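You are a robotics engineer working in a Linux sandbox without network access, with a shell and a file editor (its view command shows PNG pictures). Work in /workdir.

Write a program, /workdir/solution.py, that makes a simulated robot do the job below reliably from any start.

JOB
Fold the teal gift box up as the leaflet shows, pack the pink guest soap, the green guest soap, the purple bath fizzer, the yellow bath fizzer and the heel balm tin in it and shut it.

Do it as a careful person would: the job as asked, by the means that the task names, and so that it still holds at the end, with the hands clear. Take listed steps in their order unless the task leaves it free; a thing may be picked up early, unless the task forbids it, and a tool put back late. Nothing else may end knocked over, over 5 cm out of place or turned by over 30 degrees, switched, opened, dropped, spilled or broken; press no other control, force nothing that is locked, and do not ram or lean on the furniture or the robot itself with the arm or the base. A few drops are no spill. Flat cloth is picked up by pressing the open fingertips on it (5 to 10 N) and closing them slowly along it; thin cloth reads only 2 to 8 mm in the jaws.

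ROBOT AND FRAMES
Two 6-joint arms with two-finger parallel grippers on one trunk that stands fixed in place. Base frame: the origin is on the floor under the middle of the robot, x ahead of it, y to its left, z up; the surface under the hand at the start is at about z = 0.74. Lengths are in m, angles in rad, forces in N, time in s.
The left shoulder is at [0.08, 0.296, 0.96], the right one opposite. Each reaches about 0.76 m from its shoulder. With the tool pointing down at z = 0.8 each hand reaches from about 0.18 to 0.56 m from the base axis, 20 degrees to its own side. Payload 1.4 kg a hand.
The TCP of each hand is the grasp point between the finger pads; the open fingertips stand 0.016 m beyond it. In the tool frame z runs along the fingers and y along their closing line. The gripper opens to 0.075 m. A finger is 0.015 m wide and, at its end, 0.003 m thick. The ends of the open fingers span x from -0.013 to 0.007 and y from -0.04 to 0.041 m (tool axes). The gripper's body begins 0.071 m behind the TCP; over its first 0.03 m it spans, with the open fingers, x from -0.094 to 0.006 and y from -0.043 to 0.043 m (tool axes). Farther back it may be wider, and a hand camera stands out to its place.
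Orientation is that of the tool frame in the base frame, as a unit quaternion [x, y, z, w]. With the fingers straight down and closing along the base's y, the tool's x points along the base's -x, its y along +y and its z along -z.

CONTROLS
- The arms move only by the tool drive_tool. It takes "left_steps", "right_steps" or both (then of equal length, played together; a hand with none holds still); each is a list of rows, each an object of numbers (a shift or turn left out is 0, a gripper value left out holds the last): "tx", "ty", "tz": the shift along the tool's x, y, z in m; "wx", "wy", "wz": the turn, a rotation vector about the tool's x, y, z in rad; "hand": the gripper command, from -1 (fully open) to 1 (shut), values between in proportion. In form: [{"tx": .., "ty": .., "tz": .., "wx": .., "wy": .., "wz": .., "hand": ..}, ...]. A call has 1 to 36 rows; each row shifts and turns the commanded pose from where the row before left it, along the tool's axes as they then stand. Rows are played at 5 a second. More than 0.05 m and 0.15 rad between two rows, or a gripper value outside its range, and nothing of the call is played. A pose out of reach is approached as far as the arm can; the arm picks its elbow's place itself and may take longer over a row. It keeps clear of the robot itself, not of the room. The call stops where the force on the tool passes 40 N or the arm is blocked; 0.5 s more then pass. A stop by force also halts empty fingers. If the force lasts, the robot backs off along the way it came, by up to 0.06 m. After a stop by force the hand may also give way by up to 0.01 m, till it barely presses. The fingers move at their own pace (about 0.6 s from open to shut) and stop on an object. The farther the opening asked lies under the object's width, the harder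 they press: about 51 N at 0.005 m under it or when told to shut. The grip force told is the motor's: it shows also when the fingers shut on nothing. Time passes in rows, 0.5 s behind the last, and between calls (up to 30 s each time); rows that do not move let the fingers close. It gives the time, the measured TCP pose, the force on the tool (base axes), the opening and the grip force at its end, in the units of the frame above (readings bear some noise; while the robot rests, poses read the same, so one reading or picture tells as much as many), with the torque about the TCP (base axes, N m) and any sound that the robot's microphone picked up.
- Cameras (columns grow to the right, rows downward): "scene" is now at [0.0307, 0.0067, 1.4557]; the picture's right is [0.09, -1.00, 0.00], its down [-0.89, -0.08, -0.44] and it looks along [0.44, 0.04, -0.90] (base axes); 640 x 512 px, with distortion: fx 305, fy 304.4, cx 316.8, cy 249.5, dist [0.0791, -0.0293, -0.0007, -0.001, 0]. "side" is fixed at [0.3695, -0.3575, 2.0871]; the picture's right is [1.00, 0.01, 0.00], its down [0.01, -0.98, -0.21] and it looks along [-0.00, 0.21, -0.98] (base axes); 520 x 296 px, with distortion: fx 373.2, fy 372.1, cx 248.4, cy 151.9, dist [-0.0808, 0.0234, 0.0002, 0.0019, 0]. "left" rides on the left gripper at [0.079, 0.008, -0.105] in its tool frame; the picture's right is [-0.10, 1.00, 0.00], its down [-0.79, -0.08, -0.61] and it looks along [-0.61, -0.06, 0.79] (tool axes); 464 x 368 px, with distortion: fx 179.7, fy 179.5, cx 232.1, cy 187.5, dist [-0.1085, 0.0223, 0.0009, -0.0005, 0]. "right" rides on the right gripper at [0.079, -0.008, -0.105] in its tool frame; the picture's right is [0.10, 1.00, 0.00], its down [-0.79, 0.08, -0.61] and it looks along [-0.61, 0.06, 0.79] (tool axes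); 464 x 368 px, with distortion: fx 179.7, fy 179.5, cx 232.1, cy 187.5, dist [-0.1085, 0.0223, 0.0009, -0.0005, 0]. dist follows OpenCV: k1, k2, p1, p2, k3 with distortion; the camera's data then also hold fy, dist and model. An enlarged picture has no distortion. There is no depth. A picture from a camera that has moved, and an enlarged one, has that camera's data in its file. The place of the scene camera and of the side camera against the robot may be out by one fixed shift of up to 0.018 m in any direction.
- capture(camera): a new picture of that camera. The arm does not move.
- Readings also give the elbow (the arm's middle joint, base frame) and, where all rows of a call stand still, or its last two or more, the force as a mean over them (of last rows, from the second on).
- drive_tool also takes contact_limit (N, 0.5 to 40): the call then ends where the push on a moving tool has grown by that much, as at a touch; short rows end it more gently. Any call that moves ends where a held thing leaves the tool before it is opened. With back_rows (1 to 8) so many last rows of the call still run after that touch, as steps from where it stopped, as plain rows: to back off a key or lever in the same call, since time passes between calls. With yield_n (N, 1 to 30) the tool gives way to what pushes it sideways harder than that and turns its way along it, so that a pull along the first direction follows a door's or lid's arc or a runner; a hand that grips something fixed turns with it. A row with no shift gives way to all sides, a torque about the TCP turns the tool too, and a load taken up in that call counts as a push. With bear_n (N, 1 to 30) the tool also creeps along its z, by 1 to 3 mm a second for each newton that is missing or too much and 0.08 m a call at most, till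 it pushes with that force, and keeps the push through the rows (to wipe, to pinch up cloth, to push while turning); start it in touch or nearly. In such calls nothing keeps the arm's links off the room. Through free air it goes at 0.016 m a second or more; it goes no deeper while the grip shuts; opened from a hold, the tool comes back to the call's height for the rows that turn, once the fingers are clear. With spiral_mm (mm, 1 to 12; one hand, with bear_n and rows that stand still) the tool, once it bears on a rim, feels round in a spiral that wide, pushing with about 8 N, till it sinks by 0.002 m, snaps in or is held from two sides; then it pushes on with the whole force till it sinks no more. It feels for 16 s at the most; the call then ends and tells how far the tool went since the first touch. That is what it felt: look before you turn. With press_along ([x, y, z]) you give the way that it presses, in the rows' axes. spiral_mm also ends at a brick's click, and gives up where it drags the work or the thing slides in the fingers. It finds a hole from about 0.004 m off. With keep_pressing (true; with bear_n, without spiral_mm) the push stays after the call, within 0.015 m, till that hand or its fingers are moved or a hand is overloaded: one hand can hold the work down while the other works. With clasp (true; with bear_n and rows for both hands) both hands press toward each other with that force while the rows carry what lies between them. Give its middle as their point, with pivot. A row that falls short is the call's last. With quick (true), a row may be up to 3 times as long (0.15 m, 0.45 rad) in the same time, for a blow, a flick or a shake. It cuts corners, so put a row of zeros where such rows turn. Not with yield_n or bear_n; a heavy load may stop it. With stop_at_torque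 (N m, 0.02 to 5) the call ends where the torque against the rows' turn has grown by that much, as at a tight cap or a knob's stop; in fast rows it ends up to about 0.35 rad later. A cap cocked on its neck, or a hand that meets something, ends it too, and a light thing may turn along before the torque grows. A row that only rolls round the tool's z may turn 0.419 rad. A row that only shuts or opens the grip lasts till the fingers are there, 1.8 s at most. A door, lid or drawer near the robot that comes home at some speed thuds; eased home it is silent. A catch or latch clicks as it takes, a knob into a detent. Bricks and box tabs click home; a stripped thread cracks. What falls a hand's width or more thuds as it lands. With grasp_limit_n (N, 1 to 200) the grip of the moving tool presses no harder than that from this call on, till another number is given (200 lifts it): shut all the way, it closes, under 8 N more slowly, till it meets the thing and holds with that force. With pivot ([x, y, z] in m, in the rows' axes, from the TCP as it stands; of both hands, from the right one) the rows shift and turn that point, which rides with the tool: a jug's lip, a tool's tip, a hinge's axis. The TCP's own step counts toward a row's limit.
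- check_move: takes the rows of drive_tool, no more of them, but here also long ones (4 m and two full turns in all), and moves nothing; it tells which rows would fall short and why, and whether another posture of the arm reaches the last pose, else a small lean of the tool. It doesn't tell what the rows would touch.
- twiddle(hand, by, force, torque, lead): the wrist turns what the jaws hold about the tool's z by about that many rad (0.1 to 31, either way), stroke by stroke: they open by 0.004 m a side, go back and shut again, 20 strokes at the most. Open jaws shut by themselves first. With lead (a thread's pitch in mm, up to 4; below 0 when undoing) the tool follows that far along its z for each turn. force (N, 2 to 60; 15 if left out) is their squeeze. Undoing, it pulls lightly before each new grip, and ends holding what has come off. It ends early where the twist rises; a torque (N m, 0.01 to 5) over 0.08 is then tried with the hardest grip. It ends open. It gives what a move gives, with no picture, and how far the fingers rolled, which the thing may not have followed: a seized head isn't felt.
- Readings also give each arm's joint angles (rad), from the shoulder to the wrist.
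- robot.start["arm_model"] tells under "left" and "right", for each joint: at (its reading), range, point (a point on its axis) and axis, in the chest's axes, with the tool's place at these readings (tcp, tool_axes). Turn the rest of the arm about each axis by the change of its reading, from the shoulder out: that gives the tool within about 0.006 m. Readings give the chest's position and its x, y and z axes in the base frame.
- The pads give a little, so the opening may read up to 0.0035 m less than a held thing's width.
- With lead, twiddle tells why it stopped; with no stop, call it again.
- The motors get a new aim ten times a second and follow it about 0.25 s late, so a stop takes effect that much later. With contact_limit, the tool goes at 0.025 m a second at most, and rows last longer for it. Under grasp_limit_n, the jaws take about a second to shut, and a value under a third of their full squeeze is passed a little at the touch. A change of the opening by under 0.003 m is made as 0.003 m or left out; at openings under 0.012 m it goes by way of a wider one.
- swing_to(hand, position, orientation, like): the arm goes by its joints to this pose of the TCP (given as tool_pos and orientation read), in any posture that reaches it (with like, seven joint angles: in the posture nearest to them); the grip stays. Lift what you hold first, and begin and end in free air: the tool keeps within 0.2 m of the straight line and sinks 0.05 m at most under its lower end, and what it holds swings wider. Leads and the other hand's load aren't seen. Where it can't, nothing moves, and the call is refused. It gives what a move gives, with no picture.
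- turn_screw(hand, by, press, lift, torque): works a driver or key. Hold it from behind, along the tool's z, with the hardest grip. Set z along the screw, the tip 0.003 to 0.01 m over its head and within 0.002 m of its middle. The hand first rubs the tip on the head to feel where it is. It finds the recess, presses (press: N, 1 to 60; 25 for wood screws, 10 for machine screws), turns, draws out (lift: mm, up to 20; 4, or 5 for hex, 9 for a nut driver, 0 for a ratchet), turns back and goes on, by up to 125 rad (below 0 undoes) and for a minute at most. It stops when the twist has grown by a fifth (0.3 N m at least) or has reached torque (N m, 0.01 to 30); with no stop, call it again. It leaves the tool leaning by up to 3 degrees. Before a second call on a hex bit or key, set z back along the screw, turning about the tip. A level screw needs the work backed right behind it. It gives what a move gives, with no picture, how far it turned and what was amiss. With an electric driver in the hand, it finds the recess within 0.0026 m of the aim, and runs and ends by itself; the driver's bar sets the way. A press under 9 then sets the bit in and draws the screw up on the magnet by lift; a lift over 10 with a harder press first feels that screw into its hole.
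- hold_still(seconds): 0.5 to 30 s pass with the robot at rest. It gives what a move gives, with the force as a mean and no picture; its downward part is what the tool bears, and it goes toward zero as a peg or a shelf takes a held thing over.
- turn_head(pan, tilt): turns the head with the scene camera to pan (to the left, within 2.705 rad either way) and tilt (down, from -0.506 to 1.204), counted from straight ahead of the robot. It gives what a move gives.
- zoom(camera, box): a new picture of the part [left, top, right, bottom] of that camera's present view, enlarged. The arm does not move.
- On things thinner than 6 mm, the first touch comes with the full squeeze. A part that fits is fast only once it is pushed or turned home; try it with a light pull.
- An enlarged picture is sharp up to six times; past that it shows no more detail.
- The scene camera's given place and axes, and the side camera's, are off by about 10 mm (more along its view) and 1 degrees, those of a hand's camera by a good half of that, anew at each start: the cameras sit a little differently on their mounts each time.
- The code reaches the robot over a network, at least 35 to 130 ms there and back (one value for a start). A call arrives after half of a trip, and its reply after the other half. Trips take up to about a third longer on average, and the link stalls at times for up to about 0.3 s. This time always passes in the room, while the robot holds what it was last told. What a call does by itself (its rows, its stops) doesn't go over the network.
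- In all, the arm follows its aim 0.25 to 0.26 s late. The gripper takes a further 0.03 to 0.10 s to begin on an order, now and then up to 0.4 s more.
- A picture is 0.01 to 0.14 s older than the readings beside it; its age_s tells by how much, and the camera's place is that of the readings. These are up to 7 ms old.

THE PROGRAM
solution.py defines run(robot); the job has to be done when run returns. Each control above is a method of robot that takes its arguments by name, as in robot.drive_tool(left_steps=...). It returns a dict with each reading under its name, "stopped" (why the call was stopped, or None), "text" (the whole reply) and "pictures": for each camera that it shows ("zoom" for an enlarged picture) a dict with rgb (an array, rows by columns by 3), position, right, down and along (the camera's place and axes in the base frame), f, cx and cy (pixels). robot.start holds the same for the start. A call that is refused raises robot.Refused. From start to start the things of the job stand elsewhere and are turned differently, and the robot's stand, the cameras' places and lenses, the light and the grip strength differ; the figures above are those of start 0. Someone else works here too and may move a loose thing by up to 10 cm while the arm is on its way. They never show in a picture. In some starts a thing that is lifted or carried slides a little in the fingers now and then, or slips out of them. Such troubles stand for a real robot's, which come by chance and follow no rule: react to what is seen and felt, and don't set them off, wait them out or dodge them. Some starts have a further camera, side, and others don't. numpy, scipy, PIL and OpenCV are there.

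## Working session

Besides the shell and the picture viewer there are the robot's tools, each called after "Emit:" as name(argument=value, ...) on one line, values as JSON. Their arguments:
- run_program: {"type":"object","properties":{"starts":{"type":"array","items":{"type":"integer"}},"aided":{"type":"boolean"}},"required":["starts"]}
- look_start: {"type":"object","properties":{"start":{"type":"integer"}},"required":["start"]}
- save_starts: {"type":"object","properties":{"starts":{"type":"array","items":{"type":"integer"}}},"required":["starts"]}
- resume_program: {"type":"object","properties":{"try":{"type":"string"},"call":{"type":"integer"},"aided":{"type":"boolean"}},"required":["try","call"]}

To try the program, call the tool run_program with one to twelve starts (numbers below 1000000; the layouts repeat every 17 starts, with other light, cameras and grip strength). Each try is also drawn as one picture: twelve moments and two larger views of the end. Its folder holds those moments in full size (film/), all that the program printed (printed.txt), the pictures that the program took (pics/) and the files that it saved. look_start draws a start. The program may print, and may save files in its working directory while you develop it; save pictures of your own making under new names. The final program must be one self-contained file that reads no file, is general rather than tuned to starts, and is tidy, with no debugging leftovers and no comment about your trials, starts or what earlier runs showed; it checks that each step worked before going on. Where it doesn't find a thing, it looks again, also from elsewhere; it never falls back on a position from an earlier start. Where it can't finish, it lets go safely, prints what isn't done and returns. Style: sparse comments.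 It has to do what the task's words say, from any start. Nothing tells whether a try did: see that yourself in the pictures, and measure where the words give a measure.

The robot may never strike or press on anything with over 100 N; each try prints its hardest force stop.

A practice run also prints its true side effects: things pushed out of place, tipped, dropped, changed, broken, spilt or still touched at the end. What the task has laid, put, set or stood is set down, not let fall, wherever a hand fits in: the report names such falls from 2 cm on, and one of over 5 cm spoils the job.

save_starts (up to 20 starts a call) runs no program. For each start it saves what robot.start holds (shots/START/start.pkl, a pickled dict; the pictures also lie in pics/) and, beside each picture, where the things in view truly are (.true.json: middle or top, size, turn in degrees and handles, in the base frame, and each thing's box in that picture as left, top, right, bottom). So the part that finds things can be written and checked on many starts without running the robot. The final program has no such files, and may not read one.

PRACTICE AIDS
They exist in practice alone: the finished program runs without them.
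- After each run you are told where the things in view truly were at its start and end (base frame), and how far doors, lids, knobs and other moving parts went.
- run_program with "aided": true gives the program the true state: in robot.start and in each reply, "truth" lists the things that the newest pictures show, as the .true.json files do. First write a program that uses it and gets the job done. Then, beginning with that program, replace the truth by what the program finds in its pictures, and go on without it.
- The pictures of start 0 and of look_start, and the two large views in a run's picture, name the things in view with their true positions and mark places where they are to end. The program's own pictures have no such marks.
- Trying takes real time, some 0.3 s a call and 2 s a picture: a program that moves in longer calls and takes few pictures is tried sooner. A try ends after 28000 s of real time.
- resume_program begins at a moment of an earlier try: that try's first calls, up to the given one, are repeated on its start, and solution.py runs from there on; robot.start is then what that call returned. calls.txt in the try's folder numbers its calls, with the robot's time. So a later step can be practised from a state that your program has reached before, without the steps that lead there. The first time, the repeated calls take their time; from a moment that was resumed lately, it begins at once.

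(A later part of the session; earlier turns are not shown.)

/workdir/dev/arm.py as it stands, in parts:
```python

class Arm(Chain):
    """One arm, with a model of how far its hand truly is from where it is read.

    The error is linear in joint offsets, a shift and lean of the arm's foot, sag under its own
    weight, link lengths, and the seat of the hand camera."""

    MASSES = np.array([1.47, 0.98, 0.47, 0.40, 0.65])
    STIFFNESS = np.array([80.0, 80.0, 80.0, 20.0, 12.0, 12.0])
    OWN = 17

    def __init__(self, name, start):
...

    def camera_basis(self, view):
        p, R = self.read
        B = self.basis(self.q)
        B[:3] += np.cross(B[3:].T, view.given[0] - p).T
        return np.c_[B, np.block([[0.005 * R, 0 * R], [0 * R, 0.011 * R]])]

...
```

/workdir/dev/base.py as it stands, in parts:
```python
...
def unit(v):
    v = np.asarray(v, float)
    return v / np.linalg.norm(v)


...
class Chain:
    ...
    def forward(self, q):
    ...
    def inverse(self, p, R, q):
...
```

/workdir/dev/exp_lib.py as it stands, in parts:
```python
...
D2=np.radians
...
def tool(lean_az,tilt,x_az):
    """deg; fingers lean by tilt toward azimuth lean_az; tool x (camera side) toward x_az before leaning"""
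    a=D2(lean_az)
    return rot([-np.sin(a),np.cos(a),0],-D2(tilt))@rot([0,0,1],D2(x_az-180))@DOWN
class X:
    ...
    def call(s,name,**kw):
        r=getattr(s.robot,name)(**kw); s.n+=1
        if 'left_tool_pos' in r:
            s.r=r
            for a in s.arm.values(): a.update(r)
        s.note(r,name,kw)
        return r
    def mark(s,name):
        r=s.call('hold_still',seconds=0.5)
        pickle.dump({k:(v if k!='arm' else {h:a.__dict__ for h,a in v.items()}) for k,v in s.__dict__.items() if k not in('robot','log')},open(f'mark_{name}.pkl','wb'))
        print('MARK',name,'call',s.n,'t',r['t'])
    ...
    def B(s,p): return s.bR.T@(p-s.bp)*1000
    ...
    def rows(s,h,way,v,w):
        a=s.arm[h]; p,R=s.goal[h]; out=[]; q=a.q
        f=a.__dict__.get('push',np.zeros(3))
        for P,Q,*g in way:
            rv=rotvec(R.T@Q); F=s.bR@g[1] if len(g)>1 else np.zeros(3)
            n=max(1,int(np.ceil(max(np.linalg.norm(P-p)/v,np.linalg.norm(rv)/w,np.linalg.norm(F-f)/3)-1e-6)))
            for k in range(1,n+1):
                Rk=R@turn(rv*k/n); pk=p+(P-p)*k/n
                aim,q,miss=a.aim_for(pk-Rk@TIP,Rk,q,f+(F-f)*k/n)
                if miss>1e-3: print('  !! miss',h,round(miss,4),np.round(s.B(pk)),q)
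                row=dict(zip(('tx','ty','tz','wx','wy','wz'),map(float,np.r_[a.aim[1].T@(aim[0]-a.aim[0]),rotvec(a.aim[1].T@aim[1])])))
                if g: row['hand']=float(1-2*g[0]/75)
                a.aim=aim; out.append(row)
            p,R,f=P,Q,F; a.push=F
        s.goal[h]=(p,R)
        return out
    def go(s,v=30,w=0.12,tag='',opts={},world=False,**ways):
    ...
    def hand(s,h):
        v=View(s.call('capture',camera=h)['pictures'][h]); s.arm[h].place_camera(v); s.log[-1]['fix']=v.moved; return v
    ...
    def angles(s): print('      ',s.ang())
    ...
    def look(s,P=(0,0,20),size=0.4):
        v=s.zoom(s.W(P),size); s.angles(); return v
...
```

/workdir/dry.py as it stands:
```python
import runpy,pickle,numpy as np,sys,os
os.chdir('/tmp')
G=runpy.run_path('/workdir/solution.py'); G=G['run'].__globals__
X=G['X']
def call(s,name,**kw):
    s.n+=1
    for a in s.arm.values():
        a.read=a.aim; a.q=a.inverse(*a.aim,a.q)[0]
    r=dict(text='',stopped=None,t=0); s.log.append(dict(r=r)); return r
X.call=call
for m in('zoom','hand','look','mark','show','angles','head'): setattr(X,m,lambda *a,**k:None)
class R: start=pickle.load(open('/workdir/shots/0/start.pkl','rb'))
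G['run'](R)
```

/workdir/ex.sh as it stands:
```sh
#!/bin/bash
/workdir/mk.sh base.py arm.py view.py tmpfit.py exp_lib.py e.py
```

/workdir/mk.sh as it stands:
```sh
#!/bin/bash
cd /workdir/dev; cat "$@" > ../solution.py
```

```bash
cd /workdir; python3 - <<'E'
s=open('dev/arm.py').read()
s=s.replace('''    def camera_basis(self, view):''','''    def hull(self, q):
        """Centres of the balls (HULL) that stand for the hand, the wrist and the forearm."""
        p, R, P, A = self.forward(q)
        out = np.sign(A[4] @ (P[4] - P[3])) * A[4]
        down = np.cross(out, A[3])
        back = unit(P[2] - P[3])
        origins = np.array([p, P[3], P[3]])
        frames = np.array([R * [1, 1 if self.name == 'left' else -1, 1],
                           np.c_[out, A[3], down * np.sign(down @ (P[4] - P[3]))],
                           np.c_[back, A[3], np.cross(back, A[3])]])
        return origins[HULL_LINK] + np.einsum('kij,kj->ki', frames[HULL_LINK], HULL[:, :3])

    def camera_basis(self, view):''')
s=s.replace('''

class Arm(Chain):''','''

HULL = np.array([[2, -1, 11, 6], [19, -1, -11, 18], [-14, 0, -36, 15], [-23, 0, -56, 17], [-90, -5, -45, 16],
                 [-15, 40, -74, 18], [-8, -36, -72, 15], [-60, 33, -83, 19], [-83, -30, -80, 22],
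                 [-43, -10, -130, 31], [-46, -2, -169, 42], [87, 7, -117, 23], [40, 1, -103, 10],
                 [69, 1, 77, 43], [51, 1, 36, 37], [2, 2, 5, 58], [59, 0, -1, 36], [118, -1, -3, 35]]) / 1000
HULL_LINK = np.array([0] * 13 + [1] * 3 + [2] * 2)


def gap_to_trunk(balls):
    reach = np.hypot(np.maximum(balls[:, 0] - 0.1475, 0), np.maximum(balls[:, 2] - 0.848, 0))
    return (reach - HULL[:, 3]).min() - 0.008


def gap_between(a, b):
    return (np.linalg.norm(a[:, None] - b, axis=2) - HULL[:, 3:] - HULL[:, 3]).min() + 0.019


class Arm(Chain):''')
open('dev/arm.py','w').write(s)
s=open('dev/exp_lib.py').read()
s=s.replace('''                row=dict(zip''','''                hl=a.hull(a.inverse(*aim,q)[0]); o=s.arm['left' if h=='right' else 'right']
                gp=gap_to_trunk(hl),gap_between(hl,o.hull(o.inverse(*o.aim,o.q)[0]))
                if min(gp)<0.008: print('  !! gap',h,np.round(s.B(pk)),np.array(gp)*1000)
                row=dict(zip''')
open('dev/exp_lib.py','w').write(s)
E
cat > dev/e.py <<'E'
RESUME='010_start0/mark_b.pkl'
def main(x):
    RR=tool(0,25,285)
    Y=-20
    x.look([-110,0,20],0.25)
    x.go(right=[([-150,Y,60],RR,0),([-152,Y,20],RR,0)])
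    x.go(right=[([-151,Y,1],RR,0,[0,0,-1.])]*3,v=8)
    x.go(right=[([-145,Y,1],RR,0,[6,0,-1.])]*3,v=8)
    def at(a):
        c,s=np.cos(D2(a)),np.sin(D2(a)); f=np.interp(a,[20,45,60,90],[7,4,2,0]); r=np.interp(a,[45,75],[52,42])
        return ([-93-r*c,Y,2+r*s],RR,0,[f+2*s,0,2*c])
    for a in (0,5,10,15,20,30,45,60,75,90):
        x.go(right=[at(a)]*3,v=5,tag=f'{a}')
        if a in (20,45): x.hand('left')
    for amax in (90,110,130,150):
        if amax>90:
            x.go(right=[([-140,Y,15],RR,0)]+[(at(a)[0],RR,0) for a in range(70,amax+1,10)]+[at(amax)]*2,v=5,tag=f'{amax}')
        x.go(right=[(at(a)[0],RR,0) for a in range(amax,80,-10)]+[([-120,Y,25],RR,0),([-150,Y,8],RR,0)],v=8,tag='released')
        x.call('hold_still',seconds=10); x.angles()
        x.look([-90,0,20],0.3)
    x.mark('a')
E
./ex.sh; python3 dry.py
```

```text
  !! gap right [-151.  -20.    7.] [  5.84 108.17]
  !! gap right [-151.  -20.    1.] [  2.59 110.52]
  !! gap right [-151.  -20.    1.] [  2.59 110.52]
  !! gap right [-151.  -20.    1.] [  2.59 110.52]
```

Emit:
resume_program(try="010_start0", call=41, aided=true)

```text
start 0: the program ran to its end; ended at 165 s after 32 calls; force stops 0; side effects: gift box is still touched; picture: runs/012_start0/film.png
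truly, at the start (base frame, m): teal gift box middle [0.372, -0.137, 0.741], turned 171.0 degrees; pink guest soap middle [0.31, 0.22, 0.753], turned -87.0 degrees; teal gift box inside top [0.372, -0.139, 0.743], turned 171.0 degrees; green guest soap middle [0.392, 0.138, 0.753], turned -87.0 degrees; purple bath fizzer middle [0.31, 0.138, 0.753], turned -90.0 degrees; yellow bath fizzer middle [0.392, 0.22, 0.753], turned -90.0 degrees; heel balm tin middle [0.472, 0.18, 0.753], turned -90.0 degrees; teal gift box front wall middle [0.389, -0.031, 0.741], turned to -0.0 degrees (shut 90.0, open 0.0); teal gift box right side middle [0.256, -0.118, 0.741], turned to 0.0 degrees (shut 90.0, open 0.0); teal gift box right front ear middle [0.273, -0.012, 0.741], turned to -0.0 degrees (shut 90.0, open 0.0); teal gift box wall top middle [0.393, -0.003, 0.741], turned to -0.0 degrees (shut 90.0, open 0.0); teal gift box inner wall middle [0.398, 0.026, 0.741], turned to -0.0 degrees (shut 90.0, open 0.0); teal gift box back wall middle [0.355, -0.243, 0.741], turned to -0.0 degrees (shut 90.0, open 0.0); teal gift box right back ear middle [0.239, -0.224, 0.741], turned to 0.0 degrees (shut 90.0, open 0.0); teal gift box left side middle [0.488, -0.156, 0.741], turned to 0.0 degrees (shut 90.0, open 0.0); teal gift box left front ear middle [0.504, -0.049, 0.741], turned to -0.0 degrees (shut 90.0, open 0.0)
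truly, at the end (base frame, m): teal gift box middle [0.422, -0.143, 0.741], turned 169.0 degrees; pink guest soap middle [0.31, 0.22, 0.753], turned -87.0 degrees; teal gift box inside top [0.422, -0.145, 0.743], turned 169.0 degrees; green guest soap middle [0.392, 0.138, 0.753], turned -87.0 degrees; purple bath fizzer middle [0.31, 0.138, 0.753], turned -90.0 degrees; yellow bath fizzer middle [0.392, 0.22, 0.753], turned -90.0 degrees; heel balm tin middle [0.472, 0.18, 0.753], turned -90.0 degrees; teal gift box right side middle [0.307, -0.121, 0.742], turned to 0.0 degrees (shut 90.0, open 0.0); teal gift box front wall middle [0.442, -0.038, 0.741], turned to 0.0 degrees (shut 90.0, open 0.0); teal gift box wall top middle [0.448, -0.009, 0.742], turned to 0.0 degrees (shut 90.0, open 0.0); teal gift box left front ear middle [0.557, -0.059, 0.742], turned to 0.0 degrees (shut 90.0, open 0.0); teal gift box right back ear middle [0.288, -0.226, 0.742], turned to -0.0 degrees (shut 90.0, open 0.0); teal gift box inner wall middle [0.453, 0.019, 0.742], turned to -0.0 degrees (shut 90.0, open 0.0); teal gift box left side middle [0.538, -0.165, 0.742], turned to 0.0 degrees (shut 90.0, open 0.0); teal gift box right front ear middle [0.327, -0.016, 0.742], turned to 0.0 degrees (shut 90.0, open 0.0); teal gift box back wall middle [0.403, -0.248, 0.741], turned to -0.0 degrees (shut 90.0, open 0.0)
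truly, parts that move: teal gift box front wall turns from 90 (shut) to 0 (open) degrees: -0 at the start, -0 to -0 on the way, 0 at the end; teal gift box right side turns from 90 (shut) to 0 (open) degrees: 0 at the start, 0 to 0 on the way, 0 at the end; teal gift box right front ear turns from 90 (shut) to 0 (open) degrees: -0 at the start, -0 to -0 on the way, 0 at the end; teal gift box wall top turns from 90 (shut) to 0 (open) degrees: -0 at the start, -0 to -0 on the way, 0 at the end; teal gift box inner wall turns from 90 (shut) to 0 (open) degrees: -0 at the start, -0 to -0 on the way, -0 at the end; teal gift box back wall turns from 90 (shut) to 0 (open) degrees: -0 at the start, -0 to -0 on the way, -0 at the end; teal gift box right back ear turns from 90 (shut) to 0 (open) degrees: 0 at the start, 0 to 0 on the way, -0 at the end; teal gift box left side turns from 90 (shut) to 0 (open) degrees: 0 at the start, 0 to 0 on the way, 0 at the end
       [422 -142 -11 t0] 
#43  r B=[-153.   -20.3   19.5] err=[-1.  -0.3 -0.5] F=[-0.4  1.1  1.2] w=0.0 [422 -142 -11 t0]  
  !! gap right [-151.  -20.    7.] [  5.84 108.17]
  !! gap right [-151.  -20.    1.] [  2.59 110.52]
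  !! gap right [-151.  -20.    1.] [  2.59 110.52]
  !! gap right [-151.  -20.    1.] [  2.59 110.52]
#44  r B=[-152.9  -20.3    3.2] err=[-1.7 -1.3  2.2] F=[-2.5 -1.2  7.6] w=0.0 [422 -143 -11 t0]  
#45  r B=[-130.6  -18.     9.2] err=[14.4  2.   8.2] F=[-0.3 -0.1  0.9] w=0.0 [422 -143 -11 t0]  
#46 0 r B=[-123.   -15.3   15.1] err=[22.   4.7 13.1] F=[-0.1 -0.8  0.2] w=0.0 [422 -143 -11 t0]  
#47 5 r B=[-122.3  -16.3   18.6] err=[22.5  3.7 12.1] F=[-0.3 -0.2 -1.3] w=0.0 [422 -143 -11 t0]  
#48 10 r B=[-121.3  -15.2   24.3] err=[22.9  4.8 13.3] F=[-0.2  0.5 -1.2] w=0.0 [422 -143 -11 t0]  
#49 15 r B=[-120.6  -15.4   28.7] err=[22.7  4.6 13.3] F=[-0.6 -0.2 -1. ] w=0.0 [422 -143 -11 t0]  
#50 20 r B=[-118.8  -16.2   34.1] err=[23.1  3.8 14.3] F=[-0.7  0.  -1.6] w=0.0 [422 -143 -11 t0]  
#52 30 r B=[-116.   -16.    41.1] err=[22.   4.  13.1] F=[-0.4  0.4 -1.5] w=0.0 [422 -143 -11 t0]  
#53 45 r B=[-111.7  -17.7   48.7] err=[18.1  2.3  9.9] F=[-0.4  0.2 -1.5] w=0.0 [422 -143 -11 t0]  
#55 60 r B=[-103.6  -18.4   50.3] err=[12.9  1.6  7.6] F=[-0.5 -1.1  0.8] w=0.0 [422 -143 -11 t0]  
#56 75 r B=[-93.6 -17.3  49.3] err=[10.2  2.7  6.7] F=[-1.1 -1.4  0.5] w=0.0 [422 -143 -11 t0]  
#57 90 r B=[-86.9 -18.4  48.5] err=[6.1 1.6 4.5] F=[-1.3 -1.7  0.2] w=0.0 [422 -143 -11 t0]  
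#58 released r B=[-148.3  -20.1    8.2] err=[ 1.7 -0.1  0.2] F=[-1.7 -1.8  1.9] w=0.0 [422 -143 -11 t0]  
       [422 -143 -11 t0] 
       [422 -143 -11 t0] 
#61 110 r B=[-74.8 -18.1  43.3] err=[3.9 1.9 1.8] F=[-0.  -0.3  0. ] w=0.0 [422 -143 -11 t0]  
#62 released r B=[-148.9  -19.     9.6] err=[1.1 1.  1.6] F=[-0.6 -1.1  0.8] w=0.0 [422 -143 -11 t0]  
       [422 -143 -11 t0] 
       [422 -143 -11 t0] 
#65 130 r B=[-65.1 -19.9  35.2] err=[0.9 0.1 1.1] F=[-1.2 -1.1  0.6] w=0.0 [422 -143 -11 t0]  
#66 released r B=[-149.6  -18.5    9.2] err=[0.4 1.5 1.2] F=[ 0.4 -0.7  1.2] w=0.0 [422 -143 -11 t0]  
       [422 -143 -11 t0] 
       [422 -143 -11 t0] 
#69 150 r B=[-57.3 -20.4  23.4] err=[-0.7 -0.4  0.4] F=[-0.5 -0.6  0.2] w=0.0 [422 -143 -11 t0]  
#70 released r B=[-149.2  -17.6   10. ] err=[0.8 2.4 2. ] F=[-0.1  0.8  0.1] w=0.0 [422 -143 -11 t0]  
       [422 -143 -11 t0] 
       [422 -143 -11 t0] 
MARK a call 73 t 165.2
```

```bash
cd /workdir
cat > dev/e.py <<'E'
RESUME='010_start0/mark_b.pkl'
def main(x):
    RR=tool(0,20,285)
    Y=-20
    x.look([-110,0,20],0.25)
    x.go(right=[([-150,Y,60],RR,0),([-152,Y,20],RR,0)])
    x.go(right=[([-151,Y,1],RR,0,[0,0,-3.])]*3,v=8)
    x.go(right=[([-138,Y,1],RR,0,[0,0,-3.])]*3,v=4)
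    x.go(right=[([-145,Y,1],RR,0,[7,0,-3.])]*3,v=8)
    def at(a):
        c,s=np.cos(D2(a)),np.sin(D2(a)); f=np.interp(a,[20,45,60,90],[7,4,2,0]); r=np.interp(a,[45,75],[52,42]); t=min(2,a/5)
        return ([-93-r*c,Y,1+r*s],RR,0,[f+t*s,0,t*c-(a<5)])
    for a in (0,5,10,15,20,30,45,60,75,90):
        x.go(right=[at(a)]*3,v=5,tag=f'{a}')
        if a in (20,45): x.hand('left')
        if a>=20 and x.truth['right side']['now']<5: return
    for amax in (90,110,130,150):
        if amax>90:
            x.go(right=[([-140,Y,15],RR,0)]+[(at(a)[0],RR,0) for a in range(70,amax+1,10)]+[at(amax)]*2,v=5,tag=f'{amax}')
        x.go(right=[(at(a)[0],RR,0) for a in range(amax,80,-10)]+[([-120,Y,25],RR,0),([-150,Y,8],RR,0)],v=8,tag='released')
        x.call('hold_still',seconds=10); x.angles()
        x.look([-90,0,20],0.3)
    x.mark('a')
E
sed -i 's/if min(gp)<0.008/if min(gp)<0.002/' dev/exp_lib.py; ./ex.sh; python3 dry.py
```

```text
(no output)
```

Emit:
resume_program(try="010_start0", call=41, aided=true)

```text
start 0: the program ran to its end; ended at 85 s after 11 calls; force stops 0; side effects: gift box is still touched; picture: runs/013_start0/film.png
truly, at the start (base frame, m): teal gift box middle [0.372, -0.137, 0.741], turned 171.0 degrees; pink guest soap middle [0.31, 0.22, 0.753], turned -87.0 degrees; teal gift box inside top [0.372, -0.139, 0.743], turned 171.0 degrees; green guest soap middle [0.392, 0.138, 0.753], turned -87.0 degrees; purple bath fizzer middle [0.31, 0.138, 0.753], turned -90.0 degrees; yellow bath fizzer middle [0.392, 0.22, 0.753], turned -90.0 degrees; heel balm tin middle [0.472, 0.18, 0.753], turned -90.0 degrees; teal gift box front wall middle [0.389, -0.031, 0.741], turned to -0.0 degrees (shut 90.0, open 0.0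); teal gift box right side middle [0.256, -0.118, 0.741], turned to 0.0 degrees (shut 90.0, open 0.0); teal gift box right front ear middle [0.273, -0.012, 0.741], turned to -0.0 degrees (shut 90.0, open 0.0); teal gift box wall top middle [0.393, -0.003, 0.741], turned to -0.0 degrees (shut 90.0, open 0.0); teal gift box inner wall middle [0.398, 0.026, 0.741], turned to -0.0 degrees (shut 90.0, open 0.0); teal gift box back wall middle [0.355, -0.243, 0.741], turned to -0.0 degrees (shut 90.0, open 0.0); teal gift box right back ear middle [0.239, -0.224, 0.741], turned to 0.0 degrees (shut 90.0, open 0.0); teal gift box left side middle [0.488, -0.156, 0.741], turned to 0.0 degrees (shut 90.0, open 0.0); teal gift box left front ear middle [0.504, -0.049, 0.741], turned to -0.0 degrees (shut 90.0, open 0.0)
truly, at the end (base frame, m): teal gift box middle [0.422, -0.143, 0.741], turned 169.0 degrees; pink guest soap middle [0.31, 0.22, 0.753], turned -87.0 degrees; teal gift box inside top [0.422, -0.144, 0.743], turned 169.0 degrees; green guest soap middle [0.392, 0.138, 0.753], turned -87.0 degrees; purple bath fizzer middle [0.31, 0.138, 0.753], turned -90.0 degrees; yellow bath fizzer middle [0.392, 0.22, 0.753], turned -90.0 degrees; heel balm tin middle [0.472, 0.18, 0.753], turned -90.0 degrees; teal gift box right side middle [0.307, -0.121, 0.741], turned to -0.0 degrees (shut 90.0, open 0.0); teal gift box front wall middle [0.442, -0.037, 0.741], turned to 0.0 degrees (shut 90.0, open 0.0); teal gift box wall top middle [0.447, -0.009, 0.742], turned to 0.0 degrees (shut 90.0, open 0.0); teal gift box left front ear middle [0.557, -0.058, 0.742], turned to 0.0 degrees (shut 90.0, open 0.0); teal gift box inner wall middle [0.452, 0.019, 0.742], turned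 to -0.0 degrees (shut 90.0, open 0.0); teal gift box right back ear middle [0.288, -0.226, 0.742], turned to 0.0 degrees (shut 90.0, open 0.0); teal gift box left side middle [0.537, -0.164, 0.742], turned to 0.0 degrees (shut 90.0, open 0.0); teal gift box right front ear middle [0.327, -0.015, 0.742], turned to 0.0 degrees (shut 90.0, open 0.0); teal gift box back wall middle [0.402, -0.248, 0.742], turned to -0.0 degrees (shut 90.0, open 0.0)
truly, parts that move: teal gift box front wall turns from 90 (shut) to 0 (open) degrees: -0 at the start, -0 to -0 on the way, 0 at the end; teal gift box right side turns from 90 (shut) to 0 (open) degrees: 0 at the start, 0 to 0 on the way, -0 at the end; teal gift box right front ear turns from 90 (shut) to 0 (open) degrees: -0 at the start, -0 to -0 on the way, 0 at the end; teal gift box wall top turns from 90 (shut) to 0 (open) degrees: -0 at the start, -0 to -0 on the way, 0 at the end; teal gift box inner wall turns from 90 (shut) to 0 (open) degrees: -0 at the start, -0 to -0 on the way, -0 at the end; teal gift box back wall turns from 90 (shut) to 0 (open) degrees: -0 at the start, -0 to -0 on the way, -0 at the end; teal gift box right back ear turns from 90 (shut) to 0 (open) degrees: 0 at the start, 0 to 0 on the way, 0 at the end; teal gift box left side turns from 90 (shut) to 0 (open) degrees: 0 at the start, 0 to 0 on the way, 0 at the end
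       [422 -142 -11 t0] 
#43  r B=[-154.   -19.6   19.1] err=[-2.   0.4 -0.9] F=[0.5 0.2 1.8] w=0.0 [422 -142 -11 t0]  
#44  r B=[-154.9  -21.3    2.6] err=[-3.7 -2.3  1.6] F=[-1.9 -1.6  8.6] w=0.0 [422 -143 -11 t0]  
#45  r B=[-153.2  -22.6    2.5] err=[-15.2  -2.6   1.5] F=[-9.1  0.4 12.9] w=0.0 [422 -143 -11 t0]  
#46  r B=[-131.4  -18.6    6.4] err=[13.6  1.4  5.4] F=[-2.2  0.2  2.9] w=0.0 [422 -143 -11 t0]  
#47 0 r B=[-126.1  -17.4    8.3] err=[18.9  2.6  7.3] F=[-0.8  0.5 -1.4] w=0.0 [422 -143 -11 t0]  
#48 5 r B=[-122.4  -16.6   15.7] err=[22.4  3.4 10.2] F=[ 0.1  1.  -1.4] w=0.0 [422 -143 -11 t0]  
#49 10 r B=[-120.3  -15.1   22.7] err=[23.9  4.9 12.6] F=[-0.1 -0.2 -1.9] w=0.0 [422 -143 -11 t0]  
#50 15 r B=[-118.8  -14.7   27.6] err=[24.4  5.3 13.1] F=[-0.8  0.1 -1.1] w=0.0 [422 -143 -11 t0]  
#51 20 r B=[-115.5  -13.9   32.3] err=[26.3  6.1 13.5] F=[-0.3  0.3 -1. ] w=0.0 [422 -143 -11 t0]
```

```bash
cd /workdir
cat > dev/e.py <<'E'
RESUME='010_start0/mark_b.pkl'
def main(x):
  for tilt,xaz,f0 in ((10,285,10),(0,285,12),(0,270,14)):
    RR=tool(0,tilt,xaz)
    Y=-10
    x.look([-110,0,20],0.25)
    x.go(right=[([-150,Y,40],RR,0),([-152,Y,12],RR,0)])
    x.go(right=[([-150,Y,2],RR,0,[0,0,-1.])]*3,v=8)
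    x.go(right=[([-145,Y,2],RR,0,[1,0,-0.5])]*3,v=4)
    x.call('zoom',camera='right',box=[170,120,290,220])
    x.look([-110,0,20],0.25)
    x.go(right=[([-145,Y,2],RR,0,[4,0,-1])]*3,v=4)
    x.go(right=[([-145,Y,2],RR,0,[f0,0,-2.])]*3,v=8)
    def at(a):
        c,s=np.cos(D2(a)),np.sin(D2(a)); f=np.interp(a,[20,45,60,90],[f0,5,3,0]); r=np.interp(a,[45,75],[52,42]); t=min(3,a/5)
        return ([-93-r*c,Y,2+r*s],RR,0,[f+t*s,0,t*c-(a<5)])
    for a in (0,5,10,15,20,30,45,60,75,90):
        x.go(right=[at(a)]*2,v=5,tag=f'{a}')
        if a in (20,45): x.hand('left')
        if a>=20 and x.truth['right side']['now']<5: break
    if a<90: continue
    for amax in (90,110,130,150):
        if amax>90:
            x.go(right=[([-140,Y,15],RR,0)]+[(at(a)[0],RR,0) for a in range(70,amax+1,10)]+[at(amax)]*2,v=5,tag=f'{amax}')
        x.go(right=[(at(a)[0],RR,0) for a in range(amax,80,-10)]+[([-120,Y,25],RR,0),([-150,Y,8],RR,0)],v=8,tag='released')
        x.call('hold_still',seconds=10); x.angles()
        x.look([-90,0,20],0.3)
    x.mark('a'); return
E
./ex.sh; python3 dry.py
```

```text
  !! gap right [-145.  -10.    2.] [111.37   1.94]
  !! gap right [-145.  -10.    2.] [111.36   1.94]
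```

Emit:
resume_program(try="010_start0", call=41, aided=true)

```text
start 0: the program ran to its end; ended at 113 s after 42 calls; force stops 0; side effects: gift box is still touched; picture: runs/014_start0/film.png
truly, at the start (base frame, m): teal gift box middle [0.372, -0.137, 0.741], turned 171.0 degrees; pink guest soap middle [0.31, 0.22, 0.753], turned -87.0 degrees; teal gift box inside top [0.372, -0.139, 0.743], turned 171.0 degrees; green guest soap middle [0.392, 0.138, 0.753], turned -87.0 degrees; purple bath fizzer middle [0.31, 0.138, 0.753], turned -90.0 degrees; yellow bath fizzer middle [0.392, 0.22, 0.753], turned -90.0 degrees; heel balm tin middle [0.472, 0.18, 0.753], turned -90.0 degrees; teal gift box front wall middle [0.389, -0.031, 0.741], turned to -0.0 degrees (shut 90.0, open 0.0); teal gift box right side middle [0.256, -0.118, 0.741], turned to 0.0 degrees (shut 90.0, open 0.0); teal gift box right front ear middle [0.273, -0.012, 0.741], turned to -0.0 degrees (shut 90.0, open 0.0); teal gift box wall top middle [0.393, -0.003, 0.741], turned to -0.0 degrees (shut 90.0, open 0.0); teal gift box inner wall middle [0.398, 0.026, 0.741], turned to -0.0 degrees (shut 90.0, open 0.0); teal gift box back wall middle [0.355, -0.243, 0.741], turned to -0.0 degrees (shut 90.0, open 0.0); teal gift box right back ear middle [0.239, -0.224, 0.741], turned to 0.0 degrees (shut 90.0, open 0.0); teal gift box left side middle [0.488, -0.156, 0.741], turned to 0.0 degrees (shut 90.0, open 0.0); teal gift box left front ear middle [0.504, -0.049, 0.741], turned to -0.0 degrees (shut 90.0, open 0.0)
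truly, at the end (base frame, m): teal gift box middle [0.48, -0.161, 0.741], turned -171.0 degrees; pink guest soap middle [0.31, 0.22, 0.753], turned -87.0 degrees; teal gift box inside top [0.48, -0.163, 0.743], turned -171.0 degrees; green guest soap middle [0.392, 0.138, 0.753], turned -87.0 degrees; purple bath fizzer middle [0.31, 0.138, 0.753], turned -90.0 degrees; yellow bath fizzer middle [0.392, 0.22, 0.753], turned -90.0 degrees; heel balm tin middle [0.472, 0.18, 0.753], turned -90.0 degrees; teal gift box front wall middle [0.464, -0.055, 0.742], turned to 0.3 degrees (shut 90.0, open 0.0); teal gift box wall top middle [0.46, -0.026, 0.742], turned to 0.0 degrees (shut 90.0, open 0.0); teal gift box right side middle [0.364, -0.178, 0.742], turned to 0.0 degrees (shut 90.0, open 0.0); teal gift box left front ear middle [0.58, -0.038, 0.742], turned to 0.3 degrees (shut 90.0, open 0.0); teal gift box inner wall middle [0.455, 0.002, 0.742], turned to -0.0 degrees (shut 90.0, open 0.0); teal gift box left side middle [0.596, -0.144, 0.742], turned to 0.1 degrees (shut 90.0, open 0.0); teal gift box right front ear middle [0.348, -0.072, 0.742], turned to 0.0 degrees (shut 90.0, open 0.0); teal gift box right back ear middle [0.38, -0.284, 0.742], turned to 0.0 degrees (shut 90.0, open 0.0); teal gift box back wall middle [0.496, -0.267, 0.742], turned to 0.0 degrees (shut 90.0, open 0.0)
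truly, parts that move: teal gift box front wall turns from 90 (shut) to 0 (open) degrees: -0 at the start, -0 to 0.3 on the way, 0.3 at the end; teal gift box right side turns from 90 (shut) to 0 (open) degrees: 0 at the start, 0 to 13.9 on the way, 0 at the end; teal gift box right front ear turns from 90 (shut) to 0 (open) degrees: -0 at the start, -0 to -0 on the way, 0 at the end; teal gift box wall top turns from 90 (shut) to 0 (open) degrees: -0 at the start, -0 to -0 on the way, 0 at the end; teal gift box inner wall turns from 90 (shut) to 0 (open) degrees: -0 at the start, -0 to -0 on the way, -0 at the end; teal gift box back wall turns from 90 (shut) to 0 (open) degrees: -0 at the start, -0.2 to -0 on the way, 0 at the end; teal gift box right back ear turns from 90 (shut) to 0 (open) degrees: 0 at the start, 0 to 0 on the way, 0 at the end; teal gift box left side turns from 90 (shut) to 0 (open) degrees: 0 at the start, 0 to 0.1 on the way, 0.1 at the end
 -0.1] w=0.0 [427 -146 -8 t0]  
#51 5 r B=[-105.3   -1.1   22.6] err=[39.5  8.9 16.1] F=[-0.9  0.1 -0.9] w=0.0 [427 -146 -8 t0]  
#52 10 r B=[-102.5   -0.2   29.1] err=[41.7  9.8 18.1] F=[-0.9 -0.3 -2.1] w=0.0 [427 -146 -8 t0]  
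#53 15 r B=[-98.6   1.7  36. ] err=[44.6 11.7 20.5] F=[-0.5  0.1 -0.5] w=0.0 [427 -146 -8 t0]  
#54 20 r B=[-95.6   1.2  40.7] err=[46.3 11.2 20.9] F=[ 0.2 -1.1 -0.1] w=0.0 [427 -146 -8 t0]  
       [427 -146 -8 t0] 
#57  r B=[-150.6   -9.3   12.1] err=[1.4 0.7 0.1] F=[1.3 1.1 1.2] w=0.0 [427 -146 -8 t0]  
#58  r B=[-149.5  -11.     1.3] err=[ 0.5 -1.  -0.7] F=[-1.1 -0.6  1.9] w=0.0 [427 -146 -8 t0]  
#59  r B=[-144.4  -10.9    2.1] err=[ 0.6 -0.9  0.1] F=[-3.4 -1.7  1.8] w=0.0 [427 -146 -8 t0]  
       [427 -146 -8 t0] 
#62  r B=[-144.2  -11.7    2.5] err=[ 1.7 -1.6  0.5] F=[-2.7  0.3  0.3] w=0.0 [428 -146 -8 t0]  
#63  r B=[-142.   -11.6    5.3] err=[ 13.6 -15.1   3.3] F=[-6.6 -2.  -0.2] w=0.0 [438 -150 -4 t0] sideN=3 
#64 0 r B=[-141.9  -12.     6.6] err=[ 12.4 -12.4   4.6] F=[-4.9 -0.8 -2.2] w=0.0 [447 -153 -1 t0] sideN=4 
#65 5 r B=[-141.2  -10.6   12.1] err=[  9.9 -11.4   5.6] F=[-4.4 -0.6 -2.9] w=0.0 [453 -156 2 t0] sideN=9 
#66 10 r B=[-80.7   9.4  36.3] err=[65.6 15.8 25.3] F=[ 0.5  0.8 -0.7] w=0.0 [455 -157 3 t0]  
#67 15 r B=[-72.5   5.6  44. ] err=[70.7 15.6 28.5] F=[-0.5 -0.3 -0.2] w=0.0 [455 -157 3 t0]  
#68 20 r B=[-70.1   5.4  48. ] err=[71.8 15.4 28.3] F=[-0.3 -0.1 -0.2] w=0.0 [455 -157 3 t0]  
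       [455 -157 3 t0] 
#71  r B=[-150.1  -11.3   12.8] err=[ 1.9 -1.3  0.8] F=[-1.6  0.1  0.9] w=0.0 [455 -157 3 t0]  
#72  r B=[-150.3  -10.7    2. ] err=[-0.3 -0.7 -0. ] F=[-0.3  0.3  1.1] w=0.0 [455 -157 3 t0]  
#73  r B=[-144.6  -10.4    2.3] err=[ 0.4 -0.4  0.3] F=[-1.5  0.9  0.6] w=0.0 [455 -157 3 t0]  
       [455 -157 3 t0] 
#76  r B=[-143.7  -11.1    2.9] err=[ 1.3 -1.1  0.9] F=[-4.8  0.1  0.5] w=0.0 [455 -157 3 t0]  
#77  r B=[-141.5  -13.9    6.3] err=[ 9.5 -7.9  4.3] F=[-9.7 -1.4 -1. ] w=0.0 [461 -158 4 t0] sideN=3 
#78 0 r B=[-140.7  -13.6    9.2] err=[ 9.3 -7.6  7.2] F=[-8.  -2.  -0.2] w=0.0 [466 -159 5 t0] sideN=6 
#79 5 r B=[-139.4  -14.1   14. ] err=[11.5 -8.2  7.5] F=[-8.3 -1.4 -2.8] w=0.0 [472 -160 6 t0] sideN=11 
#80 10 r B=[-139.2  -12.4   16.7] err=[10.1 -9.1  5.7] F=[-7.7 -1.2 -3.4] w=0.0 [477 -161 8 t0] sideN=14 
#81 15 r B=[-60.6   7.8  53.7] err=[85.8 14.8 38.2] F=[ 2.3  0.1 -1.4] w=0.0 [480 -161 9 t0]  
#82 20 r B=[-53.6   3.1  57.8] err=[88.3 13.1 38. ] F=[-1.4 -0.2  0.1] w=0.0 [480 -161 9 t0]
```

```bash
cd /workdir; cat $(ls -d runs/*|tail -1)/printed.txt | head -34 | cut -c1-170
```

```text
       [422 -142 -11 t0] 
#43  r B=[-153.1  -10.8   12.2] err=[-1.1 -0.8  0.2] F=[-0.2 -0.   0.8] w=0.0 [422 -142 -11 t0]  
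#44  r B=[-152.1  -10.6    2.3] err=[-2.1 -0.6  0.3] F=[-0.8 -0.6  5.2] w=0.0 [422 -142 -11 t0]  
#45  r B=[-145.    -9.2    2.6] err=[ 0.2 -0.2  0.6] F=[-1.6 -1.6  1.2] w=0.0 [422 -143 -11 t0]  
       [422 -143 -11 t0] 
#48  r B=[-143.8  -10.2    2.7] err=[ 1.2 -0.2  0.7] F=[-3.1 -0.4  2. ] w=0.0 [422 -143 -11 t0]  
#49  r B=[-121.3    0.9   11.2] err=[29.4  1.   9.2] F=[-1.4 -0.6  0.4] w=0.0 [427 -146 -8 t0]  
#50 0 r B=[-108.3   -1.6   15.4] err=[36.7  8.4 13.4] F=[ 0.4  1.  -0.1] w=0.0 [427 -146 -8 t0]  
#51 5 r B=[-105.3   -1.1   22.6] err=[39.5  8.9 16.1] F=[-0.9  0.1 -0.9] w=0.0 [427 -146 -8 t0]  
#52 10 r B=[-102.5   -0.2   29.1] err=[41.7  9.8 18.1] F=[-0.9 -0.3 -2.1] w=0.0 [427 -146 -8 t0]  
#53 15 r B=[-98.6   1.7  36. ] err=[44.6 11.7 20.5] F=[-0.5  0.1 -0.5] w=0.0 [427 -146 -8 t0]  
#54 20 r B=[-95.6   1.2  40.7] err=[46.3 11.2 20.9] F=[ 0.2 -1.1 -0.1] w=0.0 [427 -146 -8 t0]  
       [427 -146 -8 t0] 
#57  r B=[-150.6   -9.3   12.1] err=[1.4 0.7 0.1] F=[1.3 1.1 1.2] w=0.0 [427 -146 -8 t0]  
#58  r B=[-149.5  -11.     1.3] err=[ 0.5 -1.  -0.7] F=[-1.1 -0.6  1.9] w=0.0 [427 -146 -8 t0]  
#59  r B=[-144.4  -10.9    2.1] err=[ 0.6 -0.9  0.1] F=[-3.4 -1.7  1.8] w=0.0 [427 -146 -8 t0]  
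       [427 -146 -8 t0] 
#62  r B=[-144.2  -11.7    2.5] err=[ 1.7 -1.6  0.5] F=[-2.7  0.3  0.3] w=0.0 [428 -146 -8 t0]  
#63  r B=[-142.   -11.6    5.3] err=[ 13.6 -15.1   3.3] F=[-6.6 -2.  -0.2] w=0.0 [438 -150 -4 t0] sideN=3 
#64 0 r B=[-141.9  -12.     6.6] err=[ 12.4 -12.4   4.6] F=[-4.9 -0.8 -2.2] w=0.0 [447 -153 -1 t0] sideN=4 
#65 5 r B=[-141.2  -10.6   12.1] err=[  9.9 -11.4   5.6] F=[-4.4 -0.6 -2.9] w=0.0 [453 -156 2 t0] sideN=9 
#66 10 r B=[-80.7   9.4  36.3] err=[65.6 15.8 25.3] F=[ 0.5  0.8 -0.7] w=0.0 [455 -157 3 t0]  
#67 15 r B=[-72.5   5.6  44. ] err=[70.7 15.6 28.5] F=[-0.5 -0.3 -0.2] w=0.0 [455 -157 3 t0]  
#68 20 r B=[-70.1   5.4  48. ] err=[71.8 15.4 28.3] F=[-0.3 -0.1 -0.2] w=0.0 [455 -157 3 t0]  
       [455 -157 3 t0] 
#71  r B=[-150.1  -11.3   12.8] err=[ 1.9 -1.3  0.8] F=[-1.6  0.1  0.9] w=0.0 [455 -157 3 t0]  
#72  r B=[-150.3  -10.7    2. ] err=[-0.3 -0.7 -0. ] F=[-0.3  0.3  1.1] w=0.0 [455 -157 3 t0]  
#73  r B=[-144.6  -10.4    2.3] err=[ 0.4 -0.4  0.3] F=[-1.5  0.9  0.6] w=0.0 [455 -157 3 t0]  
       [455 -157 3 t0] 
#76  r B=[-143.7  -11.1    2.9] err=[ 1.3 -1.1  0.9] F=[-4.8  0.1  0.5] w=0.0 [455 -157 3 t0]  
#77  r B=[-141.5  -13.9    6.3] err=[ 9.5 -7.9  4.3] F=[-9.7 -1.4 -1. ] w=0.0 [461 -158 4 t0] sideN=3 
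#78 0 r B=[-140.7  -13.6    9.2] err=[ 9.3 -7.6  7.2] F=[-8.  -2.  -0.2] w=0.0 [466 -159 5 t0] sideN=6 
#79 5 r B=[-139.4  -14.1   14. ] err=[11.5 -8.2  7.5] F=[-8.3 -1.4 -2.8] w=0.0 [472 -160 6 t0] sideN=11 
#80 10 r B=[-139.2  -12.4   16.7] err=[10.1 -9.1  5.7] F=[-7.7 -1.2 -3.4] w=0.0 [477 -161 8 t0] sideN=14 
```

```bash
cd /workdir; ls; ls dev runs; wc -l dev/*
```

```text
dev
dry.py
ex.sh
mk.sh
mont.py
pics
runs
shots
solution.py
start0
dev:
arm.py
base.py
e.py
e1.py
e2.py
errfit.py
errfit2.py
exp_lib.py
flatfit.py
guardfit.py
kp.py
rect0.py
tmpfit.py
view.py

runs:
002_start0
003_start0
004_start0
005_start0
006_start0
007_start0
008_start0
009_start0
010_start0
011_start0
012_start0
013_start0
014_start0
  131 dev/arm.py
   63 dev/base.py
   28 dev/e.py
   20 dev/e1.py
   43 dev/e2.py
   18 dev/errfit.py
   34 dev/errfit2.py
  123 dev/exp_lib.py
   74 dev/flatfit.py
   33 dev/guardfit.py
   19 dev/kp.py
   27 dev/rect0.py
   29 dev/tmpfit.py
   62 dev/view.py
  704 total
```

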